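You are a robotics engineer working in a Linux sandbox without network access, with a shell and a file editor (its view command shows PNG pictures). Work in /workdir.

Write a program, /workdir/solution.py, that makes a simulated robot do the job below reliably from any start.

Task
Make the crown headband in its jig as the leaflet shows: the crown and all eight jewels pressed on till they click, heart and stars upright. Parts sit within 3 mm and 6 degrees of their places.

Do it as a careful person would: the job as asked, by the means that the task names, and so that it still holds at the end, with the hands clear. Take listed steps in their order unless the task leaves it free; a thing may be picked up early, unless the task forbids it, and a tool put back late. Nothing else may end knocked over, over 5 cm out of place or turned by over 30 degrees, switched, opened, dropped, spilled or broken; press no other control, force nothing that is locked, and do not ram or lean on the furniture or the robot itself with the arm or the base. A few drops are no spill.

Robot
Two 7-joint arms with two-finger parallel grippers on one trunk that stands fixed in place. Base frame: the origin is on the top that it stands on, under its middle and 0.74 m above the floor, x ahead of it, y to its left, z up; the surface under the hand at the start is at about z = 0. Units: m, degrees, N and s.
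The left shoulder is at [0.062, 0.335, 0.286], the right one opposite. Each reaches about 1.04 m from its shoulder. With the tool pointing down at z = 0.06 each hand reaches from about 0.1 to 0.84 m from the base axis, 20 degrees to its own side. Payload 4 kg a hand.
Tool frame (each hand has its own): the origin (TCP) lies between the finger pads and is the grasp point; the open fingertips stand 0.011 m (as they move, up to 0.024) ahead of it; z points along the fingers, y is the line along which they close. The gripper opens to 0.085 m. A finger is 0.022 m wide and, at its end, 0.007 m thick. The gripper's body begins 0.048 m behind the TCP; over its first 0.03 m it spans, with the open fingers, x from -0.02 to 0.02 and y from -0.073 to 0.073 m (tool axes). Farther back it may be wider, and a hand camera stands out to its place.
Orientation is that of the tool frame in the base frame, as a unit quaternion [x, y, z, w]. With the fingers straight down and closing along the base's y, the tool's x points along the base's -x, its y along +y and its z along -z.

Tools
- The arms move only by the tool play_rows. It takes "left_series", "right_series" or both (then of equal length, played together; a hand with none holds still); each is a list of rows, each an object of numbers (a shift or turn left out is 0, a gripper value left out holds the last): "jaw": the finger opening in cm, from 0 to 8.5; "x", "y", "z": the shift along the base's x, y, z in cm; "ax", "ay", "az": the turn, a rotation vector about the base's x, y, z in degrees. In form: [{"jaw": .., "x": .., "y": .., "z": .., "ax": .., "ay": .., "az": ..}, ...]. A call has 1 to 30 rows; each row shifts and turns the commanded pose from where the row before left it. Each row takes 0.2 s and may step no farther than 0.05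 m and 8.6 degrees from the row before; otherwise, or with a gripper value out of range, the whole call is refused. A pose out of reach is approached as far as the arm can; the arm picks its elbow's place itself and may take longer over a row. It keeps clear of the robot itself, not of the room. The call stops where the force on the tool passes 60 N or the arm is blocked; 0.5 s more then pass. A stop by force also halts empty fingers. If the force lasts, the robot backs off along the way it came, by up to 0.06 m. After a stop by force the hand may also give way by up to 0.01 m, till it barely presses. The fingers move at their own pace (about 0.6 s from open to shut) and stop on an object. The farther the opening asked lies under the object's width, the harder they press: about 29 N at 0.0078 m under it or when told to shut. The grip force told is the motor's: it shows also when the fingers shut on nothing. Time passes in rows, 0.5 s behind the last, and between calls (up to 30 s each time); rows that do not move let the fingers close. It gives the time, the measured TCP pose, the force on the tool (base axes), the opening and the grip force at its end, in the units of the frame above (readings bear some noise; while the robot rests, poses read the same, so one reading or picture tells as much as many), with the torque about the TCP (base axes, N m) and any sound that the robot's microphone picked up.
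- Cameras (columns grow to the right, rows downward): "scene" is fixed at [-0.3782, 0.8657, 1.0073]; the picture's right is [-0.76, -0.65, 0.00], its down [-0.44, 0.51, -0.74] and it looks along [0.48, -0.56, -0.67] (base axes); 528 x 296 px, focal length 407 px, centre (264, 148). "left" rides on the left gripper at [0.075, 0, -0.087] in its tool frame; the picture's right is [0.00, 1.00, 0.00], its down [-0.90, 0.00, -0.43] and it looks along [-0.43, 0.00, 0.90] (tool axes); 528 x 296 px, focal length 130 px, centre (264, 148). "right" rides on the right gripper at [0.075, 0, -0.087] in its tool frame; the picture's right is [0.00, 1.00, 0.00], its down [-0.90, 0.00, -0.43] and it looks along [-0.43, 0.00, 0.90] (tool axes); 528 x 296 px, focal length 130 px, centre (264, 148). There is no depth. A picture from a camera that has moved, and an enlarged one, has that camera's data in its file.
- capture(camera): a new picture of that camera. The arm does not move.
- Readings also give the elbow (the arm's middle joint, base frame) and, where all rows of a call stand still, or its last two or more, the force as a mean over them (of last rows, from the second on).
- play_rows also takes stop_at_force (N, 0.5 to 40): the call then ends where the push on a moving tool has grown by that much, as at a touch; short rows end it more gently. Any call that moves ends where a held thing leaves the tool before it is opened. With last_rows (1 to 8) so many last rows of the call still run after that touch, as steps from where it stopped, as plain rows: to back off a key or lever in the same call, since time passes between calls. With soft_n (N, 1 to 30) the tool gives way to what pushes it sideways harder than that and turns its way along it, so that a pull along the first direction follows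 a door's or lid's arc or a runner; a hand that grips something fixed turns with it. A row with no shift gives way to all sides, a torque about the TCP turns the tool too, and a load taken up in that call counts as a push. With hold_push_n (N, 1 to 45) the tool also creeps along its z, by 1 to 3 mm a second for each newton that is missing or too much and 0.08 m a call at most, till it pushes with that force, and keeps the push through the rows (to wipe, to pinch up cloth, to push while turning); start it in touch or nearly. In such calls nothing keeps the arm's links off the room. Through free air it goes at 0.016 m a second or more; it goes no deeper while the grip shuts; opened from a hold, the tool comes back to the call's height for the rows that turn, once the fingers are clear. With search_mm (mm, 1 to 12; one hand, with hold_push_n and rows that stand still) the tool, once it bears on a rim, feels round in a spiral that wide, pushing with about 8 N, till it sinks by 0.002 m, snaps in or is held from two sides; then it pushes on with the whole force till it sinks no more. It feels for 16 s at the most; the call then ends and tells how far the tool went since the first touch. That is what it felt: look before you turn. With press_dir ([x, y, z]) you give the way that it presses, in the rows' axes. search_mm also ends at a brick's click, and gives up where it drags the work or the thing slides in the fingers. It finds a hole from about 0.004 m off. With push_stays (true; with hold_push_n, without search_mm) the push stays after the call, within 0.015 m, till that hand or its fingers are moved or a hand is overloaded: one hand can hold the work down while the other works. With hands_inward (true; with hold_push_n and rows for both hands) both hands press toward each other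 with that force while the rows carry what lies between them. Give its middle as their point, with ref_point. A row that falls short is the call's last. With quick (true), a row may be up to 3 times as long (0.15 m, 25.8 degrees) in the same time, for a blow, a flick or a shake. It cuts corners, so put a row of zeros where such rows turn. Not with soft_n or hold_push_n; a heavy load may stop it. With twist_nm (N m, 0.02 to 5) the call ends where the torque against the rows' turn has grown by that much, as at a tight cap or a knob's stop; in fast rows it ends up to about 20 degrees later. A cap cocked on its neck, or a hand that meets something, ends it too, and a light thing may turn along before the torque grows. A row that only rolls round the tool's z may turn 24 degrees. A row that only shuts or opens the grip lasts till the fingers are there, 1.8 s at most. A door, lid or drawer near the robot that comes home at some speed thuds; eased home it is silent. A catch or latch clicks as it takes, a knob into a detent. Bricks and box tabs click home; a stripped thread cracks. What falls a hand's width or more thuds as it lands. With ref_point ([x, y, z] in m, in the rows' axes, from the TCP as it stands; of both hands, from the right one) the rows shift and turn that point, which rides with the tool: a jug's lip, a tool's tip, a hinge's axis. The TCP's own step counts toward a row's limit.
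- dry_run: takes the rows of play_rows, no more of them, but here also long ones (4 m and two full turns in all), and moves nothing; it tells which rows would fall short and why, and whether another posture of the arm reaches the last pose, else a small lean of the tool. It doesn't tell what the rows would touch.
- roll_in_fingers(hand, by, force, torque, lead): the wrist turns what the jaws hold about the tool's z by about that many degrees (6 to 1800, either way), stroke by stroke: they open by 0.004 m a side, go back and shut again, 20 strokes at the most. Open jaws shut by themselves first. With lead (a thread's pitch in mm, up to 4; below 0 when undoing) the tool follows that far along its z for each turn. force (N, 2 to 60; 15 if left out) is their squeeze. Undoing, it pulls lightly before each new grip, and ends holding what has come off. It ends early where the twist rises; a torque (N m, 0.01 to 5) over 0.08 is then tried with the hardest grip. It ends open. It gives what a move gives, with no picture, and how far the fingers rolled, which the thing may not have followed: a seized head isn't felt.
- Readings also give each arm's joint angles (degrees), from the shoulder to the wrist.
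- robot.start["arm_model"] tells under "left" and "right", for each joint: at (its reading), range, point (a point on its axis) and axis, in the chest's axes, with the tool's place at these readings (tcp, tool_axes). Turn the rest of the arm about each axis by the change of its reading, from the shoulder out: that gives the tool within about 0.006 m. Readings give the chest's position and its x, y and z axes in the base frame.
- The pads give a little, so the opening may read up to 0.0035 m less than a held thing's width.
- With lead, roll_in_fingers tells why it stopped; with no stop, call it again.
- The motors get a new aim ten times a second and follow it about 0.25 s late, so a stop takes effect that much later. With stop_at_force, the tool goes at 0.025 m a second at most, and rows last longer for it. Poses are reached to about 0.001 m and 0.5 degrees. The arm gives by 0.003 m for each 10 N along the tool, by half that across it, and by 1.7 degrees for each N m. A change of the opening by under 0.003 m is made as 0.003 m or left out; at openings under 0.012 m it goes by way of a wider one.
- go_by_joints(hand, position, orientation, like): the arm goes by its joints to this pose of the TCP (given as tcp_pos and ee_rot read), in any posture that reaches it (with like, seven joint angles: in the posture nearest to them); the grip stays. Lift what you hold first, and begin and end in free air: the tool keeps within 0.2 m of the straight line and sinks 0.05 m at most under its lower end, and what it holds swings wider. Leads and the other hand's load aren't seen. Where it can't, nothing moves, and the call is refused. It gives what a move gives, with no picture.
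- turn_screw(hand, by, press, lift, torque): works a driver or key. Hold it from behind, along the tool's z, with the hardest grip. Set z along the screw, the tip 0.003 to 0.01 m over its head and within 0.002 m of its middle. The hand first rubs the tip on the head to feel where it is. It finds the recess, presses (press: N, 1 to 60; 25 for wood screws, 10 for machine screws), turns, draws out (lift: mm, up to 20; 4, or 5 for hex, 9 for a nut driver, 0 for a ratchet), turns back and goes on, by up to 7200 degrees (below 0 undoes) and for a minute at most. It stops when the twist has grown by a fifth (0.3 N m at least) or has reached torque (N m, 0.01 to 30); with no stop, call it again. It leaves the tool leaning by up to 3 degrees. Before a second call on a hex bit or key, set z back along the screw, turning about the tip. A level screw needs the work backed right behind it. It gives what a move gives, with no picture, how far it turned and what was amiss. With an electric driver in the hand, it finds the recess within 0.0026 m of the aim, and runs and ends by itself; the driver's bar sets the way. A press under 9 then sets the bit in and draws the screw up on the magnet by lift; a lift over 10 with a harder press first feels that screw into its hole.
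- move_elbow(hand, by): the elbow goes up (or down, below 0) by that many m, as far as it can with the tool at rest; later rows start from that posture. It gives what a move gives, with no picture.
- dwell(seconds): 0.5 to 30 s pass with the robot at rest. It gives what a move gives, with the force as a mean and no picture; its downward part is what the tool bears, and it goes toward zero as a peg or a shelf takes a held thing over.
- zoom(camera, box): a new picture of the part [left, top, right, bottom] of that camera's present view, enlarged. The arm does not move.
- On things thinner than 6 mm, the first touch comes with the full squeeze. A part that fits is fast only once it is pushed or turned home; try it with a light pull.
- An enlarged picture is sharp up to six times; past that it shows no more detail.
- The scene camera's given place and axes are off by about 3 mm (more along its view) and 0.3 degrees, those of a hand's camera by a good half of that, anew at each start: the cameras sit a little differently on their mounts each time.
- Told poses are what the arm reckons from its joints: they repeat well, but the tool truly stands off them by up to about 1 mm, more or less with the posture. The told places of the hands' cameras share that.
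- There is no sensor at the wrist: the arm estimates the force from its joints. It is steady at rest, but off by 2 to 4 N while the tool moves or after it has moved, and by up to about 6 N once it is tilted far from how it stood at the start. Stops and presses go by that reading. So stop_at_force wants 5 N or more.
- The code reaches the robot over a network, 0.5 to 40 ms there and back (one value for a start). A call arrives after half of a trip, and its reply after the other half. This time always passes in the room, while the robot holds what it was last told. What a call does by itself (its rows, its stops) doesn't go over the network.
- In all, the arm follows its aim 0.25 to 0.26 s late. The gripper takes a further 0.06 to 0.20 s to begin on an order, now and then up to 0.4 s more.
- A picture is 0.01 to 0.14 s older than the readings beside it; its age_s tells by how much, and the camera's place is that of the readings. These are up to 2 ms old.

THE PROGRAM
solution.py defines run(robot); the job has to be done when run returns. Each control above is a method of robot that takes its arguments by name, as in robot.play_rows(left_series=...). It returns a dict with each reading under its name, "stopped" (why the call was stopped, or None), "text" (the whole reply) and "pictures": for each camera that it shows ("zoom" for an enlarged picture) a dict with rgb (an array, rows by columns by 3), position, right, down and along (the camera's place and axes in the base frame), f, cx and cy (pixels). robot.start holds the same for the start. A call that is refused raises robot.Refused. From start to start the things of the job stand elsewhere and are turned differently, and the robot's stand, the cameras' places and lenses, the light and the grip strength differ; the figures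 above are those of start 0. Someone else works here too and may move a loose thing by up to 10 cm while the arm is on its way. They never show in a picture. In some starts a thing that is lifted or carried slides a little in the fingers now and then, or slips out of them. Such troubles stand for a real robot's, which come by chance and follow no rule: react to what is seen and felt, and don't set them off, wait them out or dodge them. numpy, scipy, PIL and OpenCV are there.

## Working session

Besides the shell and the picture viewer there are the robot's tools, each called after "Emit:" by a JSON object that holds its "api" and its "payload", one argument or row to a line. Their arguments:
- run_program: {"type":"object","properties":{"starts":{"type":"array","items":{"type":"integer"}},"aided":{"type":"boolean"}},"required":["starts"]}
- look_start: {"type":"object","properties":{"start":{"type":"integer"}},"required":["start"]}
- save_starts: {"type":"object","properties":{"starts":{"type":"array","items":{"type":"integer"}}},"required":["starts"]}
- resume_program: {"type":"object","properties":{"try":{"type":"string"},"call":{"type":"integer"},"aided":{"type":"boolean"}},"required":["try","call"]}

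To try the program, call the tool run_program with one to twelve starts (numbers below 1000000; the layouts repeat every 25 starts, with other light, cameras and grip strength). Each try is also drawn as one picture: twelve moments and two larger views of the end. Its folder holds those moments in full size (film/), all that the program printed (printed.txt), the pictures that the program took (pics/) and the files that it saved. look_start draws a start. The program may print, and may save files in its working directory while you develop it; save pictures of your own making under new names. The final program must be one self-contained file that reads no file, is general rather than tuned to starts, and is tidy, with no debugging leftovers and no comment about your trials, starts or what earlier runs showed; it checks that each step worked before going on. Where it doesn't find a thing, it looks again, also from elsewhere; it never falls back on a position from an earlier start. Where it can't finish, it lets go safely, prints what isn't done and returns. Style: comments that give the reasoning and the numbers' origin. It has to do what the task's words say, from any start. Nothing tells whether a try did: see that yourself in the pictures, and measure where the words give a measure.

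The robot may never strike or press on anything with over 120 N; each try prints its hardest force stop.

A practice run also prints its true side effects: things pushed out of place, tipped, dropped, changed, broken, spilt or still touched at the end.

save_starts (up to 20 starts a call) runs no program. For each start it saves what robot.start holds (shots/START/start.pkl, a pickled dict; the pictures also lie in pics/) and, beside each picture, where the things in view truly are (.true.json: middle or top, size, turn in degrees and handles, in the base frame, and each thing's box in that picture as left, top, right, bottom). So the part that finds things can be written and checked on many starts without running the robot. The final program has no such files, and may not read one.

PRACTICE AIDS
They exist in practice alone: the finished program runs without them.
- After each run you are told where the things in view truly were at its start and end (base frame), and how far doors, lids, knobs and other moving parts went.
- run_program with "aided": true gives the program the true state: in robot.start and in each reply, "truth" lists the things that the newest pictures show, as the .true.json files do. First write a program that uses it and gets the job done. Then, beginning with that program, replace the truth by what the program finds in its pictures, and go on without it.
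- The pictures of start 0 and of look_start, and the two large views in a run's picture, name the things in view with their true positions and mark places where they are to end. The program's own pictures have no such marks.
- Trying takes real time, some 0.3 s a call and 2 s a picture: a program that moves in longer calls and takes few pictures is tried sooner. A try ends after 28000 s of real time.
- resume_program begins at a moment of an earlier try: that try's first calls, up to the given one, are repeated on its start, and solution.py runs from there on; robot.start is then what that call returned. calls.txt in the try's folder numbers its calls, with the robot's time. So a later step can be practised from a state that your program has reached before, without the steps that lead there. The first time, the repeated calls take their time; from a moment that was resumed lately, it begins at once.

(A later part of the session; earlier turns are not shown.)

```bash
cd /workdir; cat src/p4_arm.py
```

```text
# ---------------------------------------------------------------------------------------------
# The arms
# ---------------------------------------------------------------------------------------------

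# Link lengths from the arm model: shoulder to elbow, elbow to wrist, wrist to TCP.
UPPER_ARM, FOREARM, WRIST_TO_TCP = 0.4208, 0.3145, 0.3095
# The elbow's stop keeps the wrist 0.243 m from the shoulder; stretched it reaches 0.735 m.
WRIST_RANGE = (0.256, 0.715)
FULL_OPENING = 0.085
# The hand as balls in the tool frame (x, y, z, radius): fingers, knuckles, body, wrist, camera.
HAND_BALLS = np.array([(0, s * 0.045, -0.005, 0.016) for s in (-1, 1)] + [(0, s * 0.052, -0.06, 0.024) for s in (-1, 1)]
                      + [(0, 0, -z, 0.048) for z in (0.11, 0.17, 0.24, 0.31)] + [(0.08, 0, -0.10, 0.032)])


class Trouble(Exception):
    """A step has not worked."""


def tip_ahead(opening):
    """How far the fingertips stand ahead of the TCP. They swing on 57 mm links, from 10.4 mm when open."""
    return np.sqrt(0.05715 ** 2 - (opening / 2 - 0.0052) ** 2) - 0.0329


def lowest_corner(tool, opening):
    return apply(tool, [(side * PAD_WIDTH / 2, 0, tip_ahead(opening)) for side in (-1, 1)])[:, 2].min()


class Arm:
    """One arm with its gripper and camera."""

    def __init__(self, robot, side):
        self.robot, self.side = robot, side
        model = robot.start['arm_model'][side]
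        self.chest = pose(robot.start['chest position'], np.array(robot.start['chest axes']).T)
        self.axes, self.points = unit(np.array(model['axis'], float)), np.array(model['point'], float)
        self.model_joints = np.array(model['at'])
        self.model_tool = pose(model['tcp'], np.array(model['tool_axes']).T)
        self.shoulder = apply(self.chest, (*self.points[0, :2], self.points[1, 2]))
        # Stretched upward, the joints turn about z and y alternately; the two arms differ in sign.
        links = self.links(np.zeros(7))
        self.signs = np.sign([(T[:3, :3] @ axis).sum() for T, axis in zip(links, self.axes)])
        self.mount, self.gains, self.focal = CAMERA, np.ones(3, np.float32), robot.start['pictures'][side]['f']
        self.read(robot.start)
        self.aim, self.clicked = self.tool, False

    def links(self, joints):
        T, frames = self.chest, []
        for axis, point, angle in zip(self.axes, self.points, np.radians(joints - self.model_joints)):
            T = T @ pose(point) @ nudge(np.r_[0, 0, 0, axis * angle]) @ pose(-point)
            frames.append(T)
        return frames

    def tool_at(self, joints):
        return self.links(joints)[-1] @ self.model_tool

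    def joints_for(self, T):
        """Joint angles with the elbow straight up, or None where T is out of reach or near a stop."""
        wrist = apply(T, (0, 0, -WRIST_TO_TCP)) - self.shoulder
        far = np.linalg.norm(wrist)
        if not WRIST_RANGE[0] < far < WRIST_RANGE[1]:
            return None
        swing = np.degrees(np.arctan2(wrist[1], wrist[0]))
        lift = np.degrees(np.arccos(wrist[2] / far)
                          - np.arccos((UPPER_ARM ** 2 + far ** 2 - FOREARM ** 2) / (2 * UPPER_ARM * far)))
        bend = np.degrees(np.arccos((far ** 2 - UPPER_ARM ** 2 - FOREARM ** 2) / (2 * UPPER_ARM * FOREARM)))
        rest = inv(turn('z', swing) @ turn('y', lift + bend)) @ T @ turn('z', 180)
        plain = Rotation.from_matrix(rest[:3, :3]).as_euler('ZYZ', degrees=True)
        turned_over = wrap(plain * (1, -1, 1) + (180, 0, 180))
        for twist, tip, roll in sorted((plain, turned_over), key=lambda angles: abs(angles[0])):
            if max(abs(twist), abs(roll)) < 160 and 10 < abs(tip) < 110:
                return self.signs * [swing, lift, 0, bend, twist, tip, roll]
        return None

    def body(self, T, joints, hand=HAND_BALLS):
        """The arm as balls in the base frame, with its tool at T. The links are 9 cm thick."""
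        swing, lift = (self.signs * joints)[:2]
        elbow = self.shoulder + apply(turn('z', swing) @ turn('y', lift), (0, 0, UPPER_ARM))
        links = np.r_[np.linspace(self.shoulder, elbow, 8)[3:], np.linspace(elbow, apply(T, (0, 0, -WRIST_TO_TCP)), 7)[1:-1]]
        return np.r_[np.c_[links, np.full(len(links), 0.045)], np.c_[apply(T, hand[:, :3]), hand[:, 3]]]

    def lifted(self, T, height):
        """T raised to this height, or as near to it as the arm reaches."""
        for rise in np.arange(height - T[2, 3], 0.005, -0.015):
            if self.joints_for(raised(T, rise)) is not None:
                return raised(T, rise)
        return T

    def read(self, reply):
        self.reply = reply
        self.tool = pose(reply[self.side + '_tcp_pos'], Rotation.from_quat(reply[self.side + '_ee_rot']).as_matrix())
        self.opening = reply[self.side + '_width']
        self.force = np.array(reply[self.side + '_ft_force'])
        self.joints = np.array(reply[self.side + '_joint angles'])

    def play(self, rows, **options):
        """Play rows; True if they ran to their end. A stop leaves the commanded pose where the tool is."""
        self.read(self.robot.play_rows(**{self.side + '_series': rows}, **options))
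        for sound in re.findall(r'\b(snap|click|pop)', self.reply['text']):
            self.clicked = sound != 'pop'  # a fit that springs open again pops
        if self.reply['stopped']:
            self.aim = self.tool
        return not self.reply['stopped']

    def move(self, goal, step=0.02, opening=None, **options):
        """Go straight to goal in rows of this length, and let the arm settle there."""
        way, rotation = goal[:3, 3] - self.aim[:3, 3], turn_between(self.aim, goal)
        count = int(np.clip(np.ceil(max(np.linalg.norm(way) / step, np.linalg.norm(rotation) / 5)), 1, 29))
        row = dict(zip(('x', 'y', 'z', 'ax', 'ay', 'az'), (np.r_[100 * way, rotation] / count).tolist()))
        if opening is not None:
            row['jaw'] = 100 * float(opening)
        self.aim = goal
        return self.play([row] * count + [{'z': 0.0}], **options)

    def grip(self, opening):
        return self.play([{'jaw': 100 * float(opening)}, {'z': 0.0}, {'z': 0.0}])

    def touch_down(self, height, depths):
        """Sink to these depths under a height (mm) till the tool is held up; False if it never is."""
        lag = (self.tool - self.aim)[2, 3]
        for depth in depths:
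            self.move(raised(self.aim, height - depth * MM - self.aim[2, 3]), 0.002)
            # A lag of 1.3 mm is a push of about 3 N, and more than the joints' sticking gives.
            if (self.tool - self.aim)[2, 3] > lag + 1.3 * MM:
                return True
        return False

    def swing_to(self, goal, joints, halvings=2):
        """Go by the joints. Long turns in rows would let the elbow drift down toward the table."""
        try:
            self.read(self.robot.go_by_joints(hand=self.side, position=goal[:3, 3].tolist(), like=joints.tolist(),
                                              orientation=Rotation.from_matrix(goal[:3, :3]).as_quat().tolist()))
        except self.robot.Refused:
            if not halvings:
                raise
            # The robot's planner may miss a way that it does find piece by piece.
            middle = (self.joints + joints) / 2
            return self.swing_to(self.tool_at(middle), middle, halvings - 1) and self.swing_to(goal, joints, halvings - 1)
        if self.reply['stopped']:
            self.aim = self.tool
            return False
        self.aim = goal
        return self.play([{'z': 0.0}]) and distance(self.tool, goal) < 5 * MM

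    def view_of(self, picture):
        # The told camera axes give the tool's orientation to more digits than its quaternion does.
        tool = pose(self.tool[:3, 3], (told_frame(picture) @ inv(CAMERA))[:3, :3])
        return View(picture, tool @ self.mount, self.gains, tool, self.opening)

    def look_around(self):
        picture = self.robot.capture(camera=self.side)['pictures'][self.side]
        self.gains = white_balance(picture['rgb'])
        return self.view_of(picture)

    def zoom(self, middle, factor):
        half = np.array([WIDTH, HEIGHT]) / (2 * factor)
        middle = np.clip(middle, half, (WIDTH, HEIGHT) - half)
        box = np.r_[middle - half, middle + half].clip(0, (WIDTH, HEIGHT) * 2)
        return self.robot.zoom(camera=self.side, box=box.tolist())['pictures']['zoom']

    def look_at(self, T, half_x, half_y):
        """The largest picture of a rectangle about frame T; beyond six times it would gain nothing."""
        p = apply(inv(self.tool @ self.mount) @ T, [(i * half_x, j * half_y, 0) for i in (-1, 1) for j in (-1, 1)])
        uv = self.focal * p[:, :2] / np.maximum(p[:, 2:], 0.01) + (WIDTH / 2, HEIGHT / 2)
        factor = np.clip(((WIDTH, HEIGHT) / (np.ptp(uv, axis=0) + 4)).min(), 1, 6)
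        return self.view_of(self.zoom((uv.min(axis=0) + uv.max(axis=0)) / 2, factor))

    def calibrate(self):
        """Measure the camera's mount on the open fingers, which lie just under the picture's middle."""
        mount, quality = calibrate_mount(self.zoom((WIDTH / 2, HEIGHT / 2 + 51), 3), self.opening)
        if quality > 0.6:
            self.mount = mount
        return quality > 0.6


def gap_between(some, others):
    """The narrowest gap between two sets of balls."""
    return (np.linalg.norm(some[:, None, :3] - others[:, :3], axis=2) - some[:, 3:] - others[:, 3]).min()


class Room:
    """What the arms have to keep clear of: the leaflet, the walls, the camera pole and their own bases."""

    # The jig stands square on a bench in a corner. Pictures put the walls this far right of its tab and behind it.
    WALLS = np.array([0.66, 0.42])

    def __init__(self, tab, leaflet, arms):
        self.to_tab, self.to_leaflet = inv(tab), inv(leaflet)
        # Upright cylinders (x, y, radius, height): the pole's foot, the pole, the two bases.
        self.posts = np.array([(0, 0, 0.065, 0.10), (0, 0, 0.025, 1.0)]
                              + [(*arm.shoulder[:2], 0.05, 0.33) for arm in arms])

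    def clearance(self, balls):
        centres = balls[:, :3]
        x, y, z = apply(self.to_leaflet, centres).T
        slope = np.radians(LEAFLET_SLOPE)
        leaflet = np.max([z * np.cos(slope) - y * np.sin(slope), np.abs(x) - LEAFLET_HALF_WIDTH,
                          z - LEAFLET_HEIGHT, y - LEAFLET_DEPTH], axis=0)
        posts = np.maximum(np.linalg.norm(centres[:, None, :2] - self.posts[:, :2], axis=2) - self.posts[:, 2],
                           centres[:, 2:] - self.posts[:, 3])
        walls = self.WALLS - apply(self.to_tab, centres)[:, :2]
        return (np.c_[leaflet, posts, walls].min(axis=1) - balls[:, 3]).min()
```

```bash
cd /workdir; sed -n 1,400p src/p5_job.py
```

```text
# ---------------------------------------------------------------------------------------------
# The job
# ---------------------------------------------------------------------------------------------

HIGH = 0.33  # a TCP height that clears the leaflet
HOVER = 0.09  # over a grip for the first close look: the camera sees the whole crown past the fingers
NEAR = 0.03  # for the second look; the two lines of sight differ by 12 degrees, which gives the height
CARRY_Z = 0.055  # a carried part's underside passes the tallest thing on the jig by 15 mm
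JAW_GAP = 4 * MM  # room for each finger beside a part
TIP_GAP = 1.5 * MM  # the fingertips stay this far over a part's underside
TOUCH = 8  # N; the force estimate wanders by up to 4 N while the arm moves
FIRM = 32  # N; push fits take 30 N at the most
ATTEMPTS = 16
# A jewel that has slipped out may lie on the jig or on the crown, not only on the tray; its apparent size tells.
LEVELS = (TRAY_Z + SETTING, 0.024, 0.036)
IN_SIGHT = shift(0.05)  # in the tool frame: clear of the fingers, and nearly under the camera
DETOURS = [None, (0, 0), (0.07, 0), (-0.07, 0), (0, 0.07), (0, -0.07)]  # a stop halfway, and how far aside
# A socket takes its pin from about 1 mm off. After a miss, try round it (mm, in the tool frame; x first,
# because the camera looks along it).
SEARCH = np.r_[[(0, 0)], ring(1.2, 6)[[0, 3, 1, 4, 2, 5], ::-1], [(0, 0)], ring(2.2, 6), [(0, 0)]]
# The tool's leans as it takes a fallen jewel and as it sets it down. Toward its camera it may lean by
# 30 degrees, away from it by 58, and still pass over what lies on the tray.
TIPPING_LEANS = (-30, -15, 0, 15, 30, 45, 58)


class Plan:
    """How a part is taken and set: hold is the tool's pose in the part's frame."""

    def __init__(self, kind, arm, grip, hold, part, spin):
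        self.kind, self.arm, self.grip, self.hold = kind, arm, grip, hold
        self.part, self.spin = part, spin  # spin: how the part's frame ends up turned on its seat
        self.open = min(FULL_OPENING, grip.width + 2 * JAW_GAP)
        self.shut = max(0.0, grip.width - 0.012)  # the full squeeze comes at 8 mm under the width
        self.held_at = grip.width  # the opening as it reads with the part in the fingers

    def hand(self):
        """The hand with the part in it."""
        rim = apply(inv(self.hold), self.kind.outline.points[::6])
        return np.r_[HAND_BALLS, np.c_[rim, np.full(len(rim), self.kind.thick)]]


def tool_on(kind, grip, flip, lean):
    """The tool's pose in a part's frame. Where it leans, TIP_GAP holds for the pads' lower corner."""
    tips = -kind.thick + TIP_GAP + PAD_WIDTH / 2 * abs(np.sin(np.radians(lean)))
    # The crown is thin and one pad meets it in a single point, so that corner comes nearer to the point.
    beside = -lean / 5 * MM * (kind is CROWN)
    return grip.frame @ turn('z', flip) @ shift(beside, 0, tips) @ turn('y', lean) @ DOWN @ shift(z=-tip_ahead(grip.width))


def tool_on_fallen(part, grip, room, first, last):
    """The tool's pose in a level frame in a fallen jewel's middle, for a tipping from the first lean to the last.

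    The pads' lower corner goes down to room under that middle. Their other corner will end lowest, so the
    jewel is taken as near to that one as a safe hold allows: the pads have to reach all its corners, which
    from above takes the least depth.
    """
    cos, _, sin = np.abs(turn('y', first)[0, :3])
    depth = 1.5 * MM if tilt_of(part) > 170 and abs(first) <= 30 else 0.75 * room
    beside = np.clip((room - depth * cos) / (sin + 1e-6) - PAD_WIDTH / 2, -7 * MM, 5 * MM)
    tips = shift(np.sign(first or -last) * beside, 0, ((PAD_WIDTH / 2 + beside) * sin - room) / cos)
    return grip.frame @ turn('y', first) @ tips @ DOWN @ shift(z=-tip_ahead(grip.width))


class Job:
    def __init__(self, robot):
        self.robot = robot
        self.arms = [Arm(robot, 'left'), Arm(robot, 'right')]
        self.arm = self.arms[0]  # the one at work
        self.room = self.leaflet = self.tab = self.crown = None
        self.views = []  # the latest wide pictures of the loose parts
        self.emptied = []  # where those pictures still show a part that has been taken since
        self.measured_from = None  # the arm, and the tool's pose, that last measured the place to be filled
        self.plan = None  # the latest one
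        self.tried = []  # tool poses that have not led to the present part being on
        self.done = []  # (kind, place in the crown's frame) of the jewels that are on
        self.holding, self.gripped = None, False  # the plan of the part in the fingers; whether this attempt took one
        self.vacant = []  # the places on the tray that jewels were taken from
        self.lost = {}  # by kind: where a jewel last left the fingers without clicking

    # ----- getting about -----

    def other(self, arm):
        return self.arms[arm is self.arms[0]]

    def route(self, arm, goal, hand=HAND_BALLS):
        """The poses of the best way to goal, or None: straight up, then one or two swings by the joints."""
        other = self.other(arm).body(self.other(arm).tool, self.other(arm).joints)

        def gap(T, joints):
            body = arm.body(T, joints, hand)
            return min(self.room.clearance(body), gap_between(body, other))

        if arm.joints_for(goal) is None:
            return None
        # The room is known to about 1 cm, so 3 cm are wanted, unless an end of the way has less.
        wanted = min(0.03, gap(arm.aim, arm.joints), gap(goal, arm.joints_for(goal)))
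        best, lowest = None, np.inf
        for detour, height in product(DETOURS, np.arange(0, 0.37, 0.03)):
            cost = max(0, height - min(arm.aim[2, 3], goal[2, 3])) + 0.05 * (detour is not None)
            if cost >= lowest:
                continue
            up, over = arm.lifted(arm.aim, height), arm.lifted(goal, height)
            stops, joints = [up, over], [arm.joints if up is arm.aim else arm.joints_for(up), arm.joints_for(over)]
            if detour:
                stops.insert(1, arm.lifted(shift(*detour) @ arm.tool_at(np.mean(joints, axis=0)), height))
                joints.insert(1, arm.joints_for(stops[1]))
                if joints[1] is None:
                    continue
            path = [(arm.tool_at(q), q) for a, b in zip(joints, joints[1:]) for q in np.linspace(a, b, 15)]
            legs = np.reshape([T[:3, 3] for T, _ in path], (-1, 15, 3))
            # The robot refuses a swing that bulges by over 20 cm or sags by over 5 cm.
            bulge = np.linalg.norm(legs - np.linspace(legs[:, 0], legs[:, -1], 15, axis=1), axis=2).max()
            floor = max(min(arm.aim[2, 3], goal[2, 3]) - 0.012, min(up[2, 3], over[2, 3]) - 0.035)
            if bulge > 0.18 or legs[..., 2].min() < floor:
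                continue
            least = min(gap(T, q) for T, q in path)
            cost += 10 * max(0, wanted - least)
            if cost < lowest and least > min(0.008, wanted) - 4 * MM:
                best, lowest = stops, cost
        return best

    def travel(self, arm, goal, hand=HAND_BALLS):
        stops = self.route(arm, goal, hand)
        if stops is None:
            raise Trouble('no clear way for the %s arm' % arm.side)
        up, *swings = stops
        if not ((up is arm.aim or arm.move(up)) and all(arm.swing_to(T, arm.joints_for(T)) for T in swings)
                and (swings[-1] is goal or arm.move(goal))):
            raise Trouble('the hand was stopped on its way')

    def take_over(self, arm, tools):
        """Make this the arm at work, and park the other one clear of its way between these tool poses."""
        self.arm, other = arm, self.other(arm)
        joints = [arm.joints_for(T) for T in tools]
        swept = np.concatenate([arm.body(arm.tool_at(q), q) for q in np.linspace(joints[0], joints[-1], 5)])
        now = arm.body(arm.tool, arm.joints)
        spots = []
        for swing in range(-75, 76, 15):
            T = pose((*other.shoulder[:2], HIGH)) @ turn('z', swing) @ shift(0.27) @ turn('z', 180) @ DOWN
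            body = other.body(T, other.joints_for(T))
            if self.room.clearance(body) > 0.03 and gap_between(body, now) > 0.03:
                spots.append((min(0.15, gap_between(body, swept)) - 0.05 * distance(T, other.tool), T))
        gap = gap_between(other.body(other.tool, other.joints), swept)
        for room, T in sorted(spots, key=lambda spot: -spot[0]):
            if other.tool[2, 3] > HIGH - 0.03 and gap > room - 0.02:
                break
            if self.route(other, T):
                self.travel(other, T)
                break

    def strain(self, arm, T):
        """(cost, joints) for working at tool pose T and looking from above it; None if that can't be done."""
        joints, above = arm.joints_for(T), arm.joints_for(raised(T, HOVER))
        if joints is None or above is None or np.abs(joints - above).max() > 90:
            return None
        gap = self.room.clearance(arm.body(T, joints))
        # One unit of cost is worth a degree of lean. A much twisted forearm makes for wide swings.
        cost = (400 * max(0, 0.03 - gap) + 600 * max(0, 0.02 - gap) + max(0, joints[3] - 140)
                + 25 * (max(abs(joints[4]), abs(above[4])) > 80))
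        return (cost, joints) if gap > -0.01 else None

    def choose(self, kind, part, seat, view=None):
        """The best arm, grip and lean that serve both where the part lies and on its seat.

        Near its own shoulder an arm can't hold the tool upright. It then leans about the line
        on which the fingers close, so the pads still lie flat and the part stays level.
        """
        best, lowest = None, np.inf
        spins = [turn('z', a) for a in range(0, 360, kind.symmetry)]
        for lean in sorted(range(-21, 22, 3), key=abs):
            for arm, grip, flip in product(self.arms, kind.grips, (0, 180)):
                hold = tool_on(kind, grip, flip, lean)
                base = abs(lean) + grip.cost
                if base >= lowest:
                    continue
                picks, places = ([(spin, *s) for spin in spins if self.finger_gap(T @ spin @ grip.frame, grip.width) >= 4 * MM
                                  and (s := self.strain(arm, T @ spin @ hold))] for T in (part, seat))
                for (start, cost_1, joints_1), (end, cost_2, joints_2) in product(picks, places):
                    tool = part @ start @ hold
                    cost = (base + cost_1 + cost_2 + np.abs(joints_1 - joints_2).sum() / 80
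                            + np.abs(joints_1 - arm.joints).sum() / 160
                            + 3 * (not self.is_measured(kind, arm, seat @ end @ hold))
                            + self.penalty(tool))
                    if view is not None:
                        cost += 8 * self.wood_under_fingers(view, part @ grip.frame, grip.width)
                    if cost < lowest:
                        best, lowest = Plan(kind, arm, grip, hold, part @ start, end), cost
        if best is None:
            raise Trouble('neither arm can take the %s to its place' % kind.name)
        self.plan = best
        return best

    def penalty(self, tool):
        return 15 * sum(distance(tool, T) < 0.02 and angle(tool, T) < 25 for T in self.tried)

    def finger_gap(self, frame, width, over_studs=False):
        """The room, up to 4 mm, that the crown's studs and the jewels that are on leave beside the open fingers.

        The hand leans only toward the pads' sides, so less room before and behind them counts the same.
        """
        if self.crown is None:
            return 4 * MM
        points = [(x * MM, y * MM, 0) for _, (x, y) in STEPS if not over_studs]
        points += [p for kind, T in self.done for p in apply(T, kind.outline.points[::2])]
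        x, y, _ = np.abs(apply(inv(frame) @ self.crown, np.reshape(points, (-1, 3)))).T
        gaps = [x - PAD_WIDTH / 2, 2 * (width / 2 - y), 4 * (y - width / 2 - JAW_GAP - PAD_THICK)]
        return np.max(gaps, axis=0).min(initial=4 * MM)

    @staticmethod
    def wood_under_fingers(view, frame, width):
        """The table is grey, so colour beside the crown is wood, which may stand in a finger's way."""
        points = [(x * MM, side * (width / 2 + y * MM), -5 * MM)
                  for x, y, side in product(range(-10, 11, 4), (3, 7, 11), (-1, 1))]
        return (view.sample(view.saturation, view.project(apply(frame, points))[None]) > 0.25).mean()

    # ----- finding things -----

    def survey(self):
        """Raise the hands, calibrate their cameras, and find the leaflet and the band."""
        for arm in self.arms:
            # A hand may start astride the leaflet's top edge, so it first goes straight up.
            arm.move(raised(arm.tool, max(0, HIGH - 0.02 - arm.tool[2, 3])), 0.04, FULL_OPENING)
        scene = self.robot.start['pictures']['scene']
        views = [View(scene, told_frame(scene), white_balance(scene['rgb']))]
        pending = list(self.arms)
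        # The walls aren't known yet, so the hands stay close in front of the trunk.
        for x, y, z in ((0.275, 0.17, HIGH), (0.24, 0.14, HIGH + 0.04), (0.22, 0.2, HIGH)):
            for arm in self.arms[::-1]:
                if not arm.move(shift(x, np.copysign(y, arm.shoulder[1]), z) @ DOWN, 0.04):
                    raise Trouble('the hand was stopped on its way to look around')
            pending = [arm for arm in pending if not arm.calibrate()]
            self.views = [arm.look_around() for arm in self.arms]
            views += self.views
            self.tab = find_tab(views[1:])
            self.leaflet = None if self.tab is None else find_leaflet(views, self.tab)
            if self.leaflet is not None and not pending:
                break
        if self.leaflet is None:
            raise Trouble('the band and the leaflet were not both found')
        self.room = Room(self.tab, self.leaflet, self.arms)
        self.views += [arm.look_at(shift(0.25, arm.tool[1, 3]), 0.15, 0.35) for arm in self.arms]

    def bring(self, point, spot, yaws=range(0, 360, 30), leans=(0, -15, 15)):
        """Bring a point of either hand to this spot, pointing down, at the easiest turn; False if that fails."""
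        ways = [(s[0] + 3 * (arm is not self.arm) + abs(lean) + np.abs(s[1] - arm.joints).sum() / 160, arm, T)
                for arm, yaw, lean in product(self.arms, yaws, leans)
                if (s := self.strain(arm, T := spot @ turn('z', yaw) @ turn('y', lean) @ DOWN @ inv(point)))]
        for _, arm, T in sorted(ways, key=lambda way: way[0])[:4]:
            with suppress(Trouble, self.robot.Refused):
                self.take_over(arm, [T])
                self.travel(arm, T)
                return True
        return False

    def lookouts(self, last_seen):
        """Yields wide pictures: first those at hand, then new ones from along the table."""
        yield self.views
        spots = [self.tab @ shift(x, -0.04, 0.17) for x in (0, 0.22, -0.22, 0.42, -0.42)]
        for yaws in ((90, 270), (0, 180)):
            for spot in sorted(spots, key=lambda T: distance(T, last_seen)):
                if self.bring(IN_SIGHT, spot, yaws, [0]):
                    below = raised(self.arm.aim, -spot[2, 3]) @ shift(0.03)
                    self.views = [self.arm.look_around(), self.arm.look_at(below, 0.11, 0.16)]
                    self.emptied = []
                    yield self.views

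    def seated(self):
        return [hull_of(kind, self.crown @ place) for kind, place in self.done]

    def search_by_colour(self, kind, last_seen):
        """Yields where a loose part of this kind seems to lie, to within a centimetre or two."""
        step, rim, turn_step = (4 * MM, 10 * MM, 10) if kind is CROWN else (2 * MM, 5 * MM, 36)
        for views in self.lookouts(last_seen):
            # The leaflet's drawings look like the parts, and so do the jewels that are on.
            ignored = [leaflet_face(self.leaflet)] + self.seated() + self.emptied
            found = search_views(views, ignored, colour_map(kind), shift(*self.tab[:2, 3], kind.rest_z), 0.55, step,
                                 kind.polygons, np.arange(0, kind.symmetry, turn_step), rim, 1 if kind is CROWN else 12)
            for score, T in found:
                # From afar, bits of the pink band pass for red or pink jewels.
                from_band = -cv2.pointPolygonTest(BAND.astype(np.float32), tuple((inv(self.tab) @ T)[:2, 3] / MM), True)
                if score > (0.8 if kind in (HEART, PINK) and from_band < 16 else 0.45):
                    yield T
                    break

    def match_fallen(self, kind, rests, T, spreads=(0.025, 0.007)):
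        """(score, pose, view) from ever closer pictures. The crown's discs with their studs look like upturned settings."""
        discs = [hull_of(GREEN, self.crown @ shift(x * MM, y * MM)) for x, y in DISCS]
        ignored = [leaflet_face(self.leaflet)] + self.seated()
        groups = [([R for R in rests if tilt_of(R) < 45], ignored), ([R for R in rests if tilt_of(R) > 45], ignored + discs)]
        for spread in spreads:
            view = self.arm.look_at(shift(*T[:3, 3]), spread + 0.015, spread + 0.015)
            guesses = [at_height(T, z, view) for z in LEVELS] if spread < 0.01 else [T]
            score, T = max((match_solid(view, kind, group, guess, spread, hidden)
                            for guess in guesses for group, hidden in groups if group), key=lambda match: match[0])
        return score, T, view

    def search_by_edges(self, kind):
        """Yields where a lost jewel seems to lie. It bounces, so the search goes 0.2 m round, square by square."""
        middle = shift(*self.lost[kind][:2, 3], kind.rest_z)
        yield middle
        squares = [middle @ shift(0.08 * i, 0.08 * j) for i, j in product(range(-2, 3), repeat=2) if abs(i * j) < 4]
        squares.sort(key=lambda T: distance(T, middle))

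        def in_view(square):
            x, y, z = (inv(self.arm.tool) @ square)[:3, 3]
            return z > 0.14 and -0.08 < x < 0.15 and abs(y) < 0.2

        while squares:
            square = squares.pop(next((i for i, T in enumerate(squares) if in_view(T)), 0))
            if in_view(square) or self.bring(IN_SIGHT, raised(square, 0.17)):
                score, T, _ = self.match_fallen(kind, kind.solid.rests, square, [0.042])
                if score > 0.3:
                    yield T

    def locate(self, kind, last_seen, again):
        """A loose part's rough pose, or None. For a jewel that has been lost, also a picture of it from above."""
        if kind not in self.lost:
            return next(self.search_by_colour(kind, last_seen), None), None
        self.measured_from = None  # whatever was done to the jewel may have shifted the crown too
        searches, found = [self.search_by_colour(kind, last_seen), self.search_by_edges(kind)], []
        for rough in chain(*searches[::-1] if again else searches):
            if self.bring(IN_SIGHT, shift(*rough[:2, 3], HOVER)):
                score, T, _ = self.match_fallen(kind, kind.solid.rests, rough)
                score -= 0.1 * (tilt_of(T) < 45)  # upright it shows all its colour, and has to score higher
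                # What still lies where the last attempt was made may be only a bolt, so other finds go first.
                rank = score - 0.1 * (np.linalg.norm((T - last_seen)[:2, 3]) < 5 * MM)
                if score > 0.33:
                    found.append((rank, T, self.arm.look_at(shift(*T[:3, 3]), 0.05, 0.05)))
                if rank > 0.42:
                    break
        return max(found, key=lambda f: f[0], default=(0, None, None))[1:]

    def measure_tab(self, plan):
        """Measure the tab from the pose in which the crown will be set, so that the arm's errors cancel."""
        arm, edge = plan.arm, hue_edge(BAND_HUE)
        self.travel(arm, raised(self.tab @ CROWN_SEAT @ plan.hold, HOVER))
        view = arm.look_at(self.tab @ shift(y=-0.03), 0.07, 0.06)
        plane = shift(*self.tab[:3, 3])
        _, tab = search_views([view], [], lambda v: v.colour(BAND_HUE), plane, 0.16, 1.5 * MM, [BAND, TAB_CORNERS],
                              yaw_of(self.tab) + np.arange(-14, 15, 2), 5 * MM)[0]
        views = []
        for height, reaches in ((HOVER, (4, 2.5, 1.5, 1)), (NEAR, (1.5, 1))):
            arm.move(raised(tab @ CROWN_SEAT @ plan.hold, height))
            views.append(arm.look_at(tab, 0.03, 0.014))
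            stages = [(r * MM, edge) for r in reaches] + [(0.6 * MM, any_edge)]
            tab, quality = fit_outline(views, tab, TAB_OUTLINE, stages, (5, 5, 0.5, 0.1, 0.1, 3))
            if quality < 0.5:
                raise Trouble("the band's tab was not made out")
        self.tab, self.measured_from = tab, (arm, arm.tool)
        arm.move(raised(arm.aim, HOVER - NEAR))

    def measure_crown(self, arm, tool):
        """Measure the crown on the jig from two heights over this tool pose; the arm ends at the upper one.

        The band has play in the jig, so each press shifts the crown a little, and a push turns it by
        up to 5 degrees; its height and tilt stay. Returns close pictures of the jewel that was set last.
        """
        views, close = [], []
        for height in (NEAR + 0.01, HOVER):
            arm.move(raised(tool, height), opening=FULL_OPENING)
            views.append(arm.look_at(self.crown, 0.074, 0.05))
            close += [arm.look_at(self.crown @ place, 0.016, 0.016) for _, place in self.done[-1:]]
        level = flat(*self.crown[:3, 3], yaw_of(self.crown))
        leeway = (3, 3, 0.15 if self.done else 0.4, 0.1, 0.1, 3)
        fits = [fit_part(views, CROWN, level, reach * MM, leeway, self.done) for reach in (4, 9)]
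        crown, quality = max(fits, key=lambda fit: fit[1] + 0.05 * (fit is fits[0]))
        if quality < 0.5:
            raise Trouble('the crown was not made out on the jig')
        self.crown, self.measured_from = crown, (arm, tool)
        return close

    def seat(self, place):
        return self.tab @ CROWN_SEAT if place is None else self.crown @ place

    def is_measured(self, kind, arm, tool):
        return bool(self.measured_from) and self.measured_from[0] is arm and (
            kind is not CROWN or angle(self.measured_from[1], tool) < 90)

    def prepare(self, plan, place):
        """Have the seat measured by the arm that will fill it; True if the arm had to go there."""
        arm, tool = plan.arm, self.seat(place) @ plan.spin @ plan.hold
        self.take_over(arm, [plan.part @ plan.hold, tool])
        if self.is_measured(plan.kind, arm, tool):
            return False
        if place is None:
            self.measure_tab(plan)
        else:
            self.travel(arm, raised(tool, HOVER))
            self.measure_crown(arm, tool)
        return True

    # ----- picking -----

    def sight(self, plan):
        """From above the part: a new wide picture, and the part's pose fitted in a close one."""
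        arm, kind = plan.arm, plan.kind
        self.views, self.emptied = [arm.look_around()], []
        view = arm.look_at(plan.part, kind.radius + 0.025, kind.radius + 0.025)
        score, part = match_part(view, kind, plan.part, 0.03, self.seated())
```

```bash
cd /workdir; sed -n 400,760p src/p5_job.py
```

```text
        score, part = match_part(view, kind, plan.part, 0.03, self.seated())
        if score < 0.3:
            raise Trouble('the %s is no longer where it was seen' % kind.name)
        view = arm.look_at(part, kind.radius + 0.008, kind.radius + 0.008)
        if kind is CROWN:
            fits = [fit_part([view], kind, T, 9 * MM, (10, 10, 12, 12, 12, 6)) for T in (part, plan.part)]
        else:
            starts = [match_part(view, kind, at_height(part, z, view), 0.005)[1] for z in LEVELS]
            fits = [fit_part([view], kind, T, 2.5 * MM, (5, 5, 3, 0.3, 0.3, 10)) for T in starts]
        part, quality = max(fits, key=lambda fit: fit[1] + 0.1 * (fit is fits[0]))
        if quality < 0.4:
            raise Trouble('the %s was not made out' % kind.name)
        return part, view

    @staticmethod
    def feel_height(plan, view):
        """Pictures give a jewel's height to 3 mm only, so the open fingertips feel for what it stands on."""
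        arm = plan.arm
        if arm.touch_down((plan.part @ plan.hold)[2, 3] - TIP_GAP, (2.5, 5)):
            plan.part = at_height(plan.part, lowest_corner(arm.tool, arm.opening) + SETTING, view)
        arm.move(raised(arm.aim, (plan.part @ plan.hold - arm.aim)[2, 3]))

    def pick(self, kind, rough, place):
        """Take the part. Returns the plan, with hold as the part really sits in the fingers."""
        plan = self.choose(kind, rough, self.seat(place))
        for _ in range(3):
            self.prepare(plan, place)
            arm = plan.arm
            self.travel(arm, raised(plan.part @ plan.hold, HOVER))
            part, view = self.sight(plan)
            plan = self.choose(kind, part, self.seat(place), view if kind is CROWN else None)
            if plan.arm is arm and not self.prepare(plan, place):
                break
        if angle(arm.aim, plan.part @ plan.hold) > 20:
            self.travel(arm, raised(plan.part @ plan.hold, HOVER))
        # Two more looks, the last with the fingers round the part: it may have been moved meanwhile.
        views, tilt = [view], 10 if kind is CROWN else 0.3
        for height, reach in ((NEAR, 4 * MM), (0 if kind is CROWN else 2.5 * MM, 1.5 * MM)):
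            goal = plan.part @ shift(z=height) @ plan.hold
            if height == NEAR:
                arm.move(goal, opening=plan.open)
            else:
                free = arm.move(goal, 0.005, stop_at_force=TOUCH)
                if distance(arm.tool, goal) > (3 if free else 1.5) * MM:
                    raise Trouble('something is in the way of the hand at the ' + kind.name)
            views.append(arm.look_at(plan.part, kind.radius + 0.005, kind.radius + 0.005))
            plan.part, _ = fit_part(views, kind, plan.part, reach, (5, 5, 5, tilt, tilt, 10))
            if fit_part(views[-1:], kind, plan.part, 1 * MM, (0.3,) * 6)[1] < 0.35:
                self.views = []
                raise Trouble('the %s has moved' % kind.name)
        if kind is not CROWN:
            self.feel_height(plan, views[-1])
        goal = plan.part @ plan.hold
        if distance(arm.aim, goal) > 0.7 * MM:
            arm.move(goal, 0.002, stop_at_force=TOUCH)
        arm.grip(plan.shut)
        self.holding, self.emptied, self.gripped = plan, [hull_of(kind, plan.part)], True
        if kind is not CROWN and kind not in self.lost:
            self.vacant.append(plan.part @ shift(z=-SETTING))
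        if abs(arm.opening - plan.grip.width) > 2.5 * MM:
            raise Trouble('the fingers did not close squarely on the ' + kind.name)
        plan.hold, plan.held_at = inv(plan.part) @ arm.tool, arm.opening
        self.check_hold(plan, lifted=False)
        return plan

    @staticmethod
    def check_opening(plan):
        if abs(plan.arm.opening - plan.held_at) > (4 if plan.kind is CROWN else 1.2) * MM:
            raise Trouble('the %s has slipped in the fingers, or out of them' % plan.kind.name)

    def check_hold(self, plan, lifted=True):
        """Measure how the part sits in the fingers now."""
        arm, kind = plan.arm, plan.kind
        self.check_opening(plan)
        guess = arm.tool @ inv(plan.hold)
        if kind is CROWN:
            views = [arm.look_at(guess @ shift(x), 0.04, 0.05) for x in (-0.036, 0.036)]
            part, quality = fit_part(views, kind, guess, 4 * MM, (3,) * 6)
        else:
            # A jewel's apparent size changes with the light, so one picture gives only its line of sight.
            # On the ground its height is known; once lifted, it slides along the fingers, if at all.
            views = [arm.look_at(guess, 0.016, 0.016)]
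            part, quality = fit_part(views, kind, guess, 2.5 * MM, (2, 2, 2, 0.2, 0.2, 8))
            part = onto_plane(part, guess[:3, 3], arm.tool[:3, 0] if lifted else guess[:3, 2], views[0])
        if quality < 0.35:
            raise Trouble('the %s was not made out in the fingers' % kind.name)
        plan.hold = inv(part) @ views[0].tool

    # ----- a jewel that has fallen -----

    def on_crown(self, part):
        spot = tuple((inv(self.crown) @ part)[:2, 3] / MM)
        return any(cv2.pointPolygonTest(np.float32(corners), spot, False) > 0 for corners in CROWN_POLYGONS)

    def drag(self, kind, part, way):
        """Slide a jewel along under the shut fingertips. A push of twice the first touch would take the tray along."""
        ahead = pose(4 * MM * unit(way[:3, 3]))  # keeps the tips off what it lies against
        if not self.bring(shift(z=tip_ahead(0)), ahead @ shift(*part[:2, 3], CARRY_Z)):
            raise Trouble('neither arm reaches the ' + kind.name)
        arm, self.views, self.lost[kind] = self.arm, [], way @ part
        arm.grip(0)
        if arm.touch_down(arm.aim[2, 3], np.arange(6, CARRY_Z / MM - 5, 1.5)):
            arm.move(way @ arm.aim, 0.003)
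        arm.move(raised(arm.aim, CARRY_Z), 0.01)
        arm.grip(FULL_OPENING)

    def leaning(self, arm, spots, leans):
        """Each (spot, lean, cost, joints) in which the tool can lean with its tips at one of these level frames."""
        crown = np.c_[apply(self.crown, CROWN_OUTLINE.points[::8]), np.full(len(CROWN_OUTLINE.points[::8]), SETTING + STONE)]
        ways = []
        for spot, lean in product(spots, leans):
            T = spot @ turn('y', lean) @ DOWN @ shift(z=-0.025)
            if (s := self.strain(arm, T)) and gap_between(arm.body(T, s[1], HAND_BALLS[2:]), crown) > 4 * MM:
                ways.append((spot, lean, s[0] + 0.1 * abs(lean) + 2 * self.penalty(T), s[1]))
        return ways

    def choose_tipping(self, kind, part):
        """A plan to take a fallen jewel, and the tool's pose in which to set it down further upright.

        A jewel falls onto its base once it tilts by under 54 degrees, so 35 are aimed for. From a little
        more it topples back and may roll right over. One that is upside down takes two goes. It is set
        on the jig's block or where a jewel was taken from.
        """
        leans, offsets = TIPPING_LEANS, [0]
        if tilt_of(part) < 45:
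            # It only has to be lifted off the crown, maybe from between others, so the pads may meet it any way.
            yaws, leans, offsets = range(0, 180, 9), [0], range(-6, 7, 3)
        elif tilt_of(part) < 170:
            yaws = [np.degrees(np.arctan2(part[1, 2], part[0, 2]))]
        else:
            yaws = [yaw_of(part @ turn('z', a + grip.angle)) for grip in kind.grips for a in range(0, 360, kind.symmetry)]
        # On the crown the fingers stay over the studs: if they caught one, they would lift the band out of its jig.
        over_studs = self.on_crown(part)
        room = kind.solid.height(part) - (STUD + 1.3 * MM if over_studs else 0.8 * MM)
        spots = [flat(*T[:3, 3], yaw) for T in [self.tab @ BLOCK] + self.vacant[-2:] for yaw in range(0, 360, 15)]
        downs, ways = {arm: self.leaning(arm, spots, leans) for arm in self.arms}, []
        for yaw, offset in product({round(yaw + flip) % 360 for yaw in yaws for flip in (0, 180)}, offsets):
            frame = flat(*part[:3, 3], yaw)
            corners = apply(inv(frame) @ part, kind.solid.setting)[..., :2].reshape(-1, 2)
            grip = Grip([cv2.convexHull(np.float32(corners / MM))[:, 0]], 0, offset)
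            gap = self.finger_gap(frame @ grip.frame, grip.width, over_studs)
            # Across its narrowest side a jewel is least likely to turn in the fingers.
            base = 3 * (grip.width / MM + abs(offset)) + 10 * max(0, 3 - gap / MM)
            for arm in self.arms * bool(gap > -3 * MM):
                for _, first, cost_1, joints_1 in self.leaning(arm, [frame], leans):
                    tilts = {last: tilt_of(turn('y', last - first) @ inv(frame) @ part) for last in leans}
                    left = {last: max(35, tilt) + 40 * (50 < tilt < 75) for last, tilt in tilts.items()}
                    ways += [(base + cost_1 + cost_2 + 1.5 * left[last] + np.abs(joints_1 - joints_2).sum() / 80,
                              arm, frame, grip, first, spot, last) for spot, last, cost_2, joints_2 in downs[arm]]
        for _, arm, frame, grip, first, spot, last in sorted(ways, key=lambda way: way[0]):
            hold = tool_on_fallen(part, grip, room, first, last)
            down = spot @ turn('y', last - first) @ hold
            if self.strain(arm, frame @ hold) and self.strain(arm, down):
                self.plan = Plan(kind, arm, grip, hold, frame, None)
                return self.plan, down
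        raise Trouble('neither arm can take the fallen ' + kind.name)

    def tip_up(self, kind, part, view):
        """Take a fallen jewel with a leaning hand and set it down with the hand leaning the other way."""
        plan, down = self.choose_tipping(kind, part)
        self.tried.append(down)
        arm, height = plan.arm, kind.solid.height(part)
        self.take_over(arm, [plan.part @ plan.hold, down])
        self.travel(arm, raised(plan.part @ plan.hold, 0.05))
        score, seen, second = self.match_fallen(kind, [T for T in kind.solid.rests if tilt_of(inv(part) @ T) < 25], part)
        if score < 0.25:
            raise Trouble('the fallen %s was not made out' % kind.name)
        # It may lie on the table, the tray or any step of the jig: two lines of sight tell which, and touch the rest.
        ground = np.clip(crossing([(part, view), (seen, second)])[2] - height, 0, 0.03)
        ground = self.crown[2, 3] if self.on_crown(part) else ground
        plan.part[:3, 3] = at_height(seen, ground + height, second)[:3, 3]
        goal = plan.part @ plan.hold
        goal = raised(goal, ground - lowest_corner(goal, plan.open))  # the tips on the ground
        arm.move(raised(goal, 0.025), opening=plan.open)
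        if not self.on_crown(part) and arm.touch_down(goal[2, 3], np.arange(-20, ground / MM + 5, 2.5)):
            plan.part = at_height(plan.part, lowest_corner(arm.tool, arm.opening) + height, second)
        arm.move(raised(arm.aim, (plan.part @ plan.hold - arm.aim)[2, 3] + 1 * MM), 0.008)
        arm.move(plan.part @ plan.hold, 0.003, stop_at_force=TOUCH)
        arm.grip(plan.shut)
        self.holding, self.gripped, plan.held_at = plan, True, arm.opening
        if abs(arm.opening - plan.grip.width) > 4 * MM:
            raise Trouble('the fingers did not close on the fallen ' + kind.name)
        arm.move(raised(arm.aim, CARRY_Z + 0.01), 0.01)
        # Whichever is lower will touch first: the jewel or a corner of the fingertips.
        middle = down @ inv(plan.hold)
        lowest = min(middle[2, 3] - kind.solid.height(middle @ inv(plan.part) @ part), lowest_corner(down, plan.grip.width))
        down = raised(down, middle[2, 3] - lowest)
        self.travel(arm, raised(down, CARRY_Z), plan.hand())
        arm.move(raised(down, 5 * MM), 0.008, stop_at_force=TOUCH)
        arm.touch_down(down[2, 3], np.arange(-1.5, 7, 1.5))
        arm.move(raised(arm.aim, (arm.tool - arm.aim)[2, 3]))
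        arm.grip(plan.open)
        self.holding, self.views, self.lost[kind] = None, [], middle
        arm.move(raised(arm.aim, CARRY_Z), 0.006)
        arm.grip(FULL_OPENING)

    # ----- setting -----

    @staticmethod
    def line_up(arm, home):
        """Come down over home; returns the aim that gets there. The joints stick by up to a millimetre."""
        aim = home
        for height in (11, 9, 7.5, 6.5):
            arm.move(raised(aim, height * MM), 0.003)
            miss = (home - arm.tool)[:3, 3] * (1, 1, 0)
            if np.linalg.norm(miss) < 0.25 * MM:
                break
            aim = pose(0.8 * miss) @ aim
        return aim

    @staticmethod
    def press(arm, home, entered):
        """Push down toward home till it clicks; returns how far over home the tool came to rest.

        The arm is a spring of 1.4 to 3 N/mm, so aiming deeper raises the push. A part that is held
        up higher than entered has missed, and a firm push would only tip it in the fingers.
        """
        idle, start = arm.force[2], max(-3, (home - arm.aim)[2, 3] / MM)
        for depth in np.r_[start:3:1.5, 3:30:2.5] * MM:
            arm.move(raised(home, -depth), 0.0015)
            rest = (arm.tool - home)[2, 3]
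            if arm.clicked or arm.force[2] - idle > FIRM or (rest > entered and rest + depth > 2.5 * MM):
                break
        # Ease off, or the tool would plunge to its aim when the fingers let go.
        arm.move(raised(home, rest), 0.005)
        return rest

    def push_on_top(self, arm, spot):
        """A part that has entered but gave way in the grip is pushed home with the shut fingertips."""
        # If the tool leans by 3 degrees or more, the lower edge of the tips has to do the pushing.
        edge = np.clip(20 * arm.aim[2, 0], -1, 1) * (PAD_WIDTH / 2 - 1 * MM)
        home = pose(spot, arm.aim[:3, :3]) @ shift(edge, 0, -tip_ahead(0))
        arm.move(raised(arm.aim, 0.035), 0.01)
        arm.grip(0)
        arm.move(raised(home, 0.01), 0.01)
        self.press(arm, home, np.inf)

    def place(self, plan, place):
        """Carry the part to its seat, press it home and let go."""
        arm, kind = plan.arm, plan.kind
        seat = self.seat(place) @ plan.spin
        height = CARRY_Z + kind.thick + (PEGS if kind is CROWN else 0)
        arm.move(raised(arm.aim, max(0.02, height - plan.part[2, 3])), 0.01)
        self.check_opening(plan)
        self.travel(arm, raised(seat @ plan.hold, height - seat[2, 3]), plan.hand())
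        # A pin has entered once it is over half way in. After a miss, the felt height of its top tells that better.
        pin = PEGS if kind is CROWN else STUD
        entered, misses, arm.clicked = 0.45 * pin, [], False
        for offset in SEARCH:
            arm.move(raised(seat @ plan.hold, 0.016), 0.008)
            self.check_hold(plan)
            rest = self.press(arm, self.line_up(arm, seat @ plan.hold @ shift(*offset * MM)), entered)
            self.measured_from = None
            if arm.clicked or rest < entered:
                break
            misses.append(rest)
            entered = max(misses) - 0.4 * pin
        else:
            raise Trouble('the %s does not go into its place' % kind.name)
        arm.grip(plan.open)
        self.holding = None
        for _ in range(2):
            if not arm.clicked:
                self.push_on_top(arm, apply(seat, BETWEEN_PEGS if kind is CROWN else (0, 0, STONE)))
        if not arm.clicked:
            self.views = []
            raise Trouble('the %s did not click' % kind.name)
        if place is None:
            self.crown = seat
        else:
            self.done.append((kind, place))

    def inspect(self, plan, place):
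        """Rise from a part that has clicked and see that it sits in its place."""
        arm, kind, tool = plan.arm, plan.kind, plan.arm.aim
        arm.move(raised(tool, 0.016), 0.008)
        close = self.measure_crown(arm, tool)
        if place is None:
            seat, part = self.seat(place), self.crown
        else:
            seat = self.seat(place) @ plan.spin
            if match_part(close[0], kind, seat, 0.005)[0] < 0.3:
                self.done.pop()
                raise Trouble('the %s is not on the crown' % kind.name)
            part, _ = fit_part(close, kind, seat, 2.5 * MM, (3, 3, 0.5, 0.2, 0.2, 8))
        if distance(part, seat) > 3 * MM or (kind.symmetry > 36 and angle(part, seat) > 6):
            print('The %s has clicked, but does not look straight.' % kind.name)

    def let_go(self):
        """After trouble: set down what is held where it was taken, open the fingers and rise."""
        arm, plan, self.holding = self.arm, self.holding, None
        if plan and arm.opening > plan.grip.width - 6 * MM:
            goal = plan.part @ plan.hold
            if distance(arm.aim, goal) > 0.01:
                arm.move(arm.lifted(arm.aim, goal[2, 3] + CARRY_Z), 0.01)
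                try:
                    self.travel(arm, raised(goal, CARRY_Z), plan.hand())
                except (Trouble, self.robot.Refused):
                    goal = raised(arm.aim, goal[2, 3] - arm.aim[2, 3])
                arm.move(raised(goal, -1 * MM), 0.005, stop_at_force=TOUCH)
        if plan:
            arm.grip(plan.open)
            self.views = []
        arm.move(arm.lifted(arm.aim, 0.12), 0.01)
        arm.grip(FULL_OPENING)

    def attach(self, kind, place):
        """Put one part on, trying again after trouble; returns whether it is on."""
        last_seen, self.tried, count, searches, way = self.tab, [], len(self.done), 0, None
        for attempt in range(ATTEMPTS):
            self.plan, self.gripped = None, False
            try:
                part, view = self.locate(kind, last_seen, attempt > 0)
                if part is None:
                    searches += 1
                    raise Trouble('no %s is to be seen' % kind.name)
                last_seen = part
                on_crown = bool(view) and self.on_crown(part)
                # A jewel that can't be dragged any further is tried where it is.
                way = way_out(view, kind, part, kind.radius + 14 * MM) if view and way is None and not on_crown else None
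                if way is not None:
                    self.drag(kind, part, way)
                elif tilt_of(part) > 45 or on_crown:
                    self.tip_up(kind, part, view)
                else:
                    plan = self.pick(kind, part, place)
                    self.place(plan, place)
                    self.inspect(plan, place)
            except (Trouble, self.robot.Refused) as trouble:
                print('Trouble:', trouble)
                if self.plan:
                    self.tried.append(self.plan.part @ self.plan.hold)
                self.let_go()
                if self.gripped and kind is not CROWN:
                    self.lost[kind] = self.arm.tool
            if self.crown is not None if place is None else len(self.done) > count:
                return True
            if searches == 2:
                break
        return False


def run(robot):
    job = Job(robot)
    to_do = [(CROWN, None)] + [(kind, shift(x * MM, y * MM, SETTING)) for kind, (x, y) in STEPS]
    try:
        job.survey()
        while to_do and job.attach(*to_do[0]):
            to_do.pop(0)
    except (Trouble, robot.Refused) as trouble:
        print('Trouble:', trouble)
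    job.arm.move(job.arm.lifted(job.arm.aim, 0.18))
    if to_do:
        print('Not done:', ', '.join(kind.name for kind, _ in to_do))
    else:
        print('The crown and all eight jewels have clicked into their places.')
```

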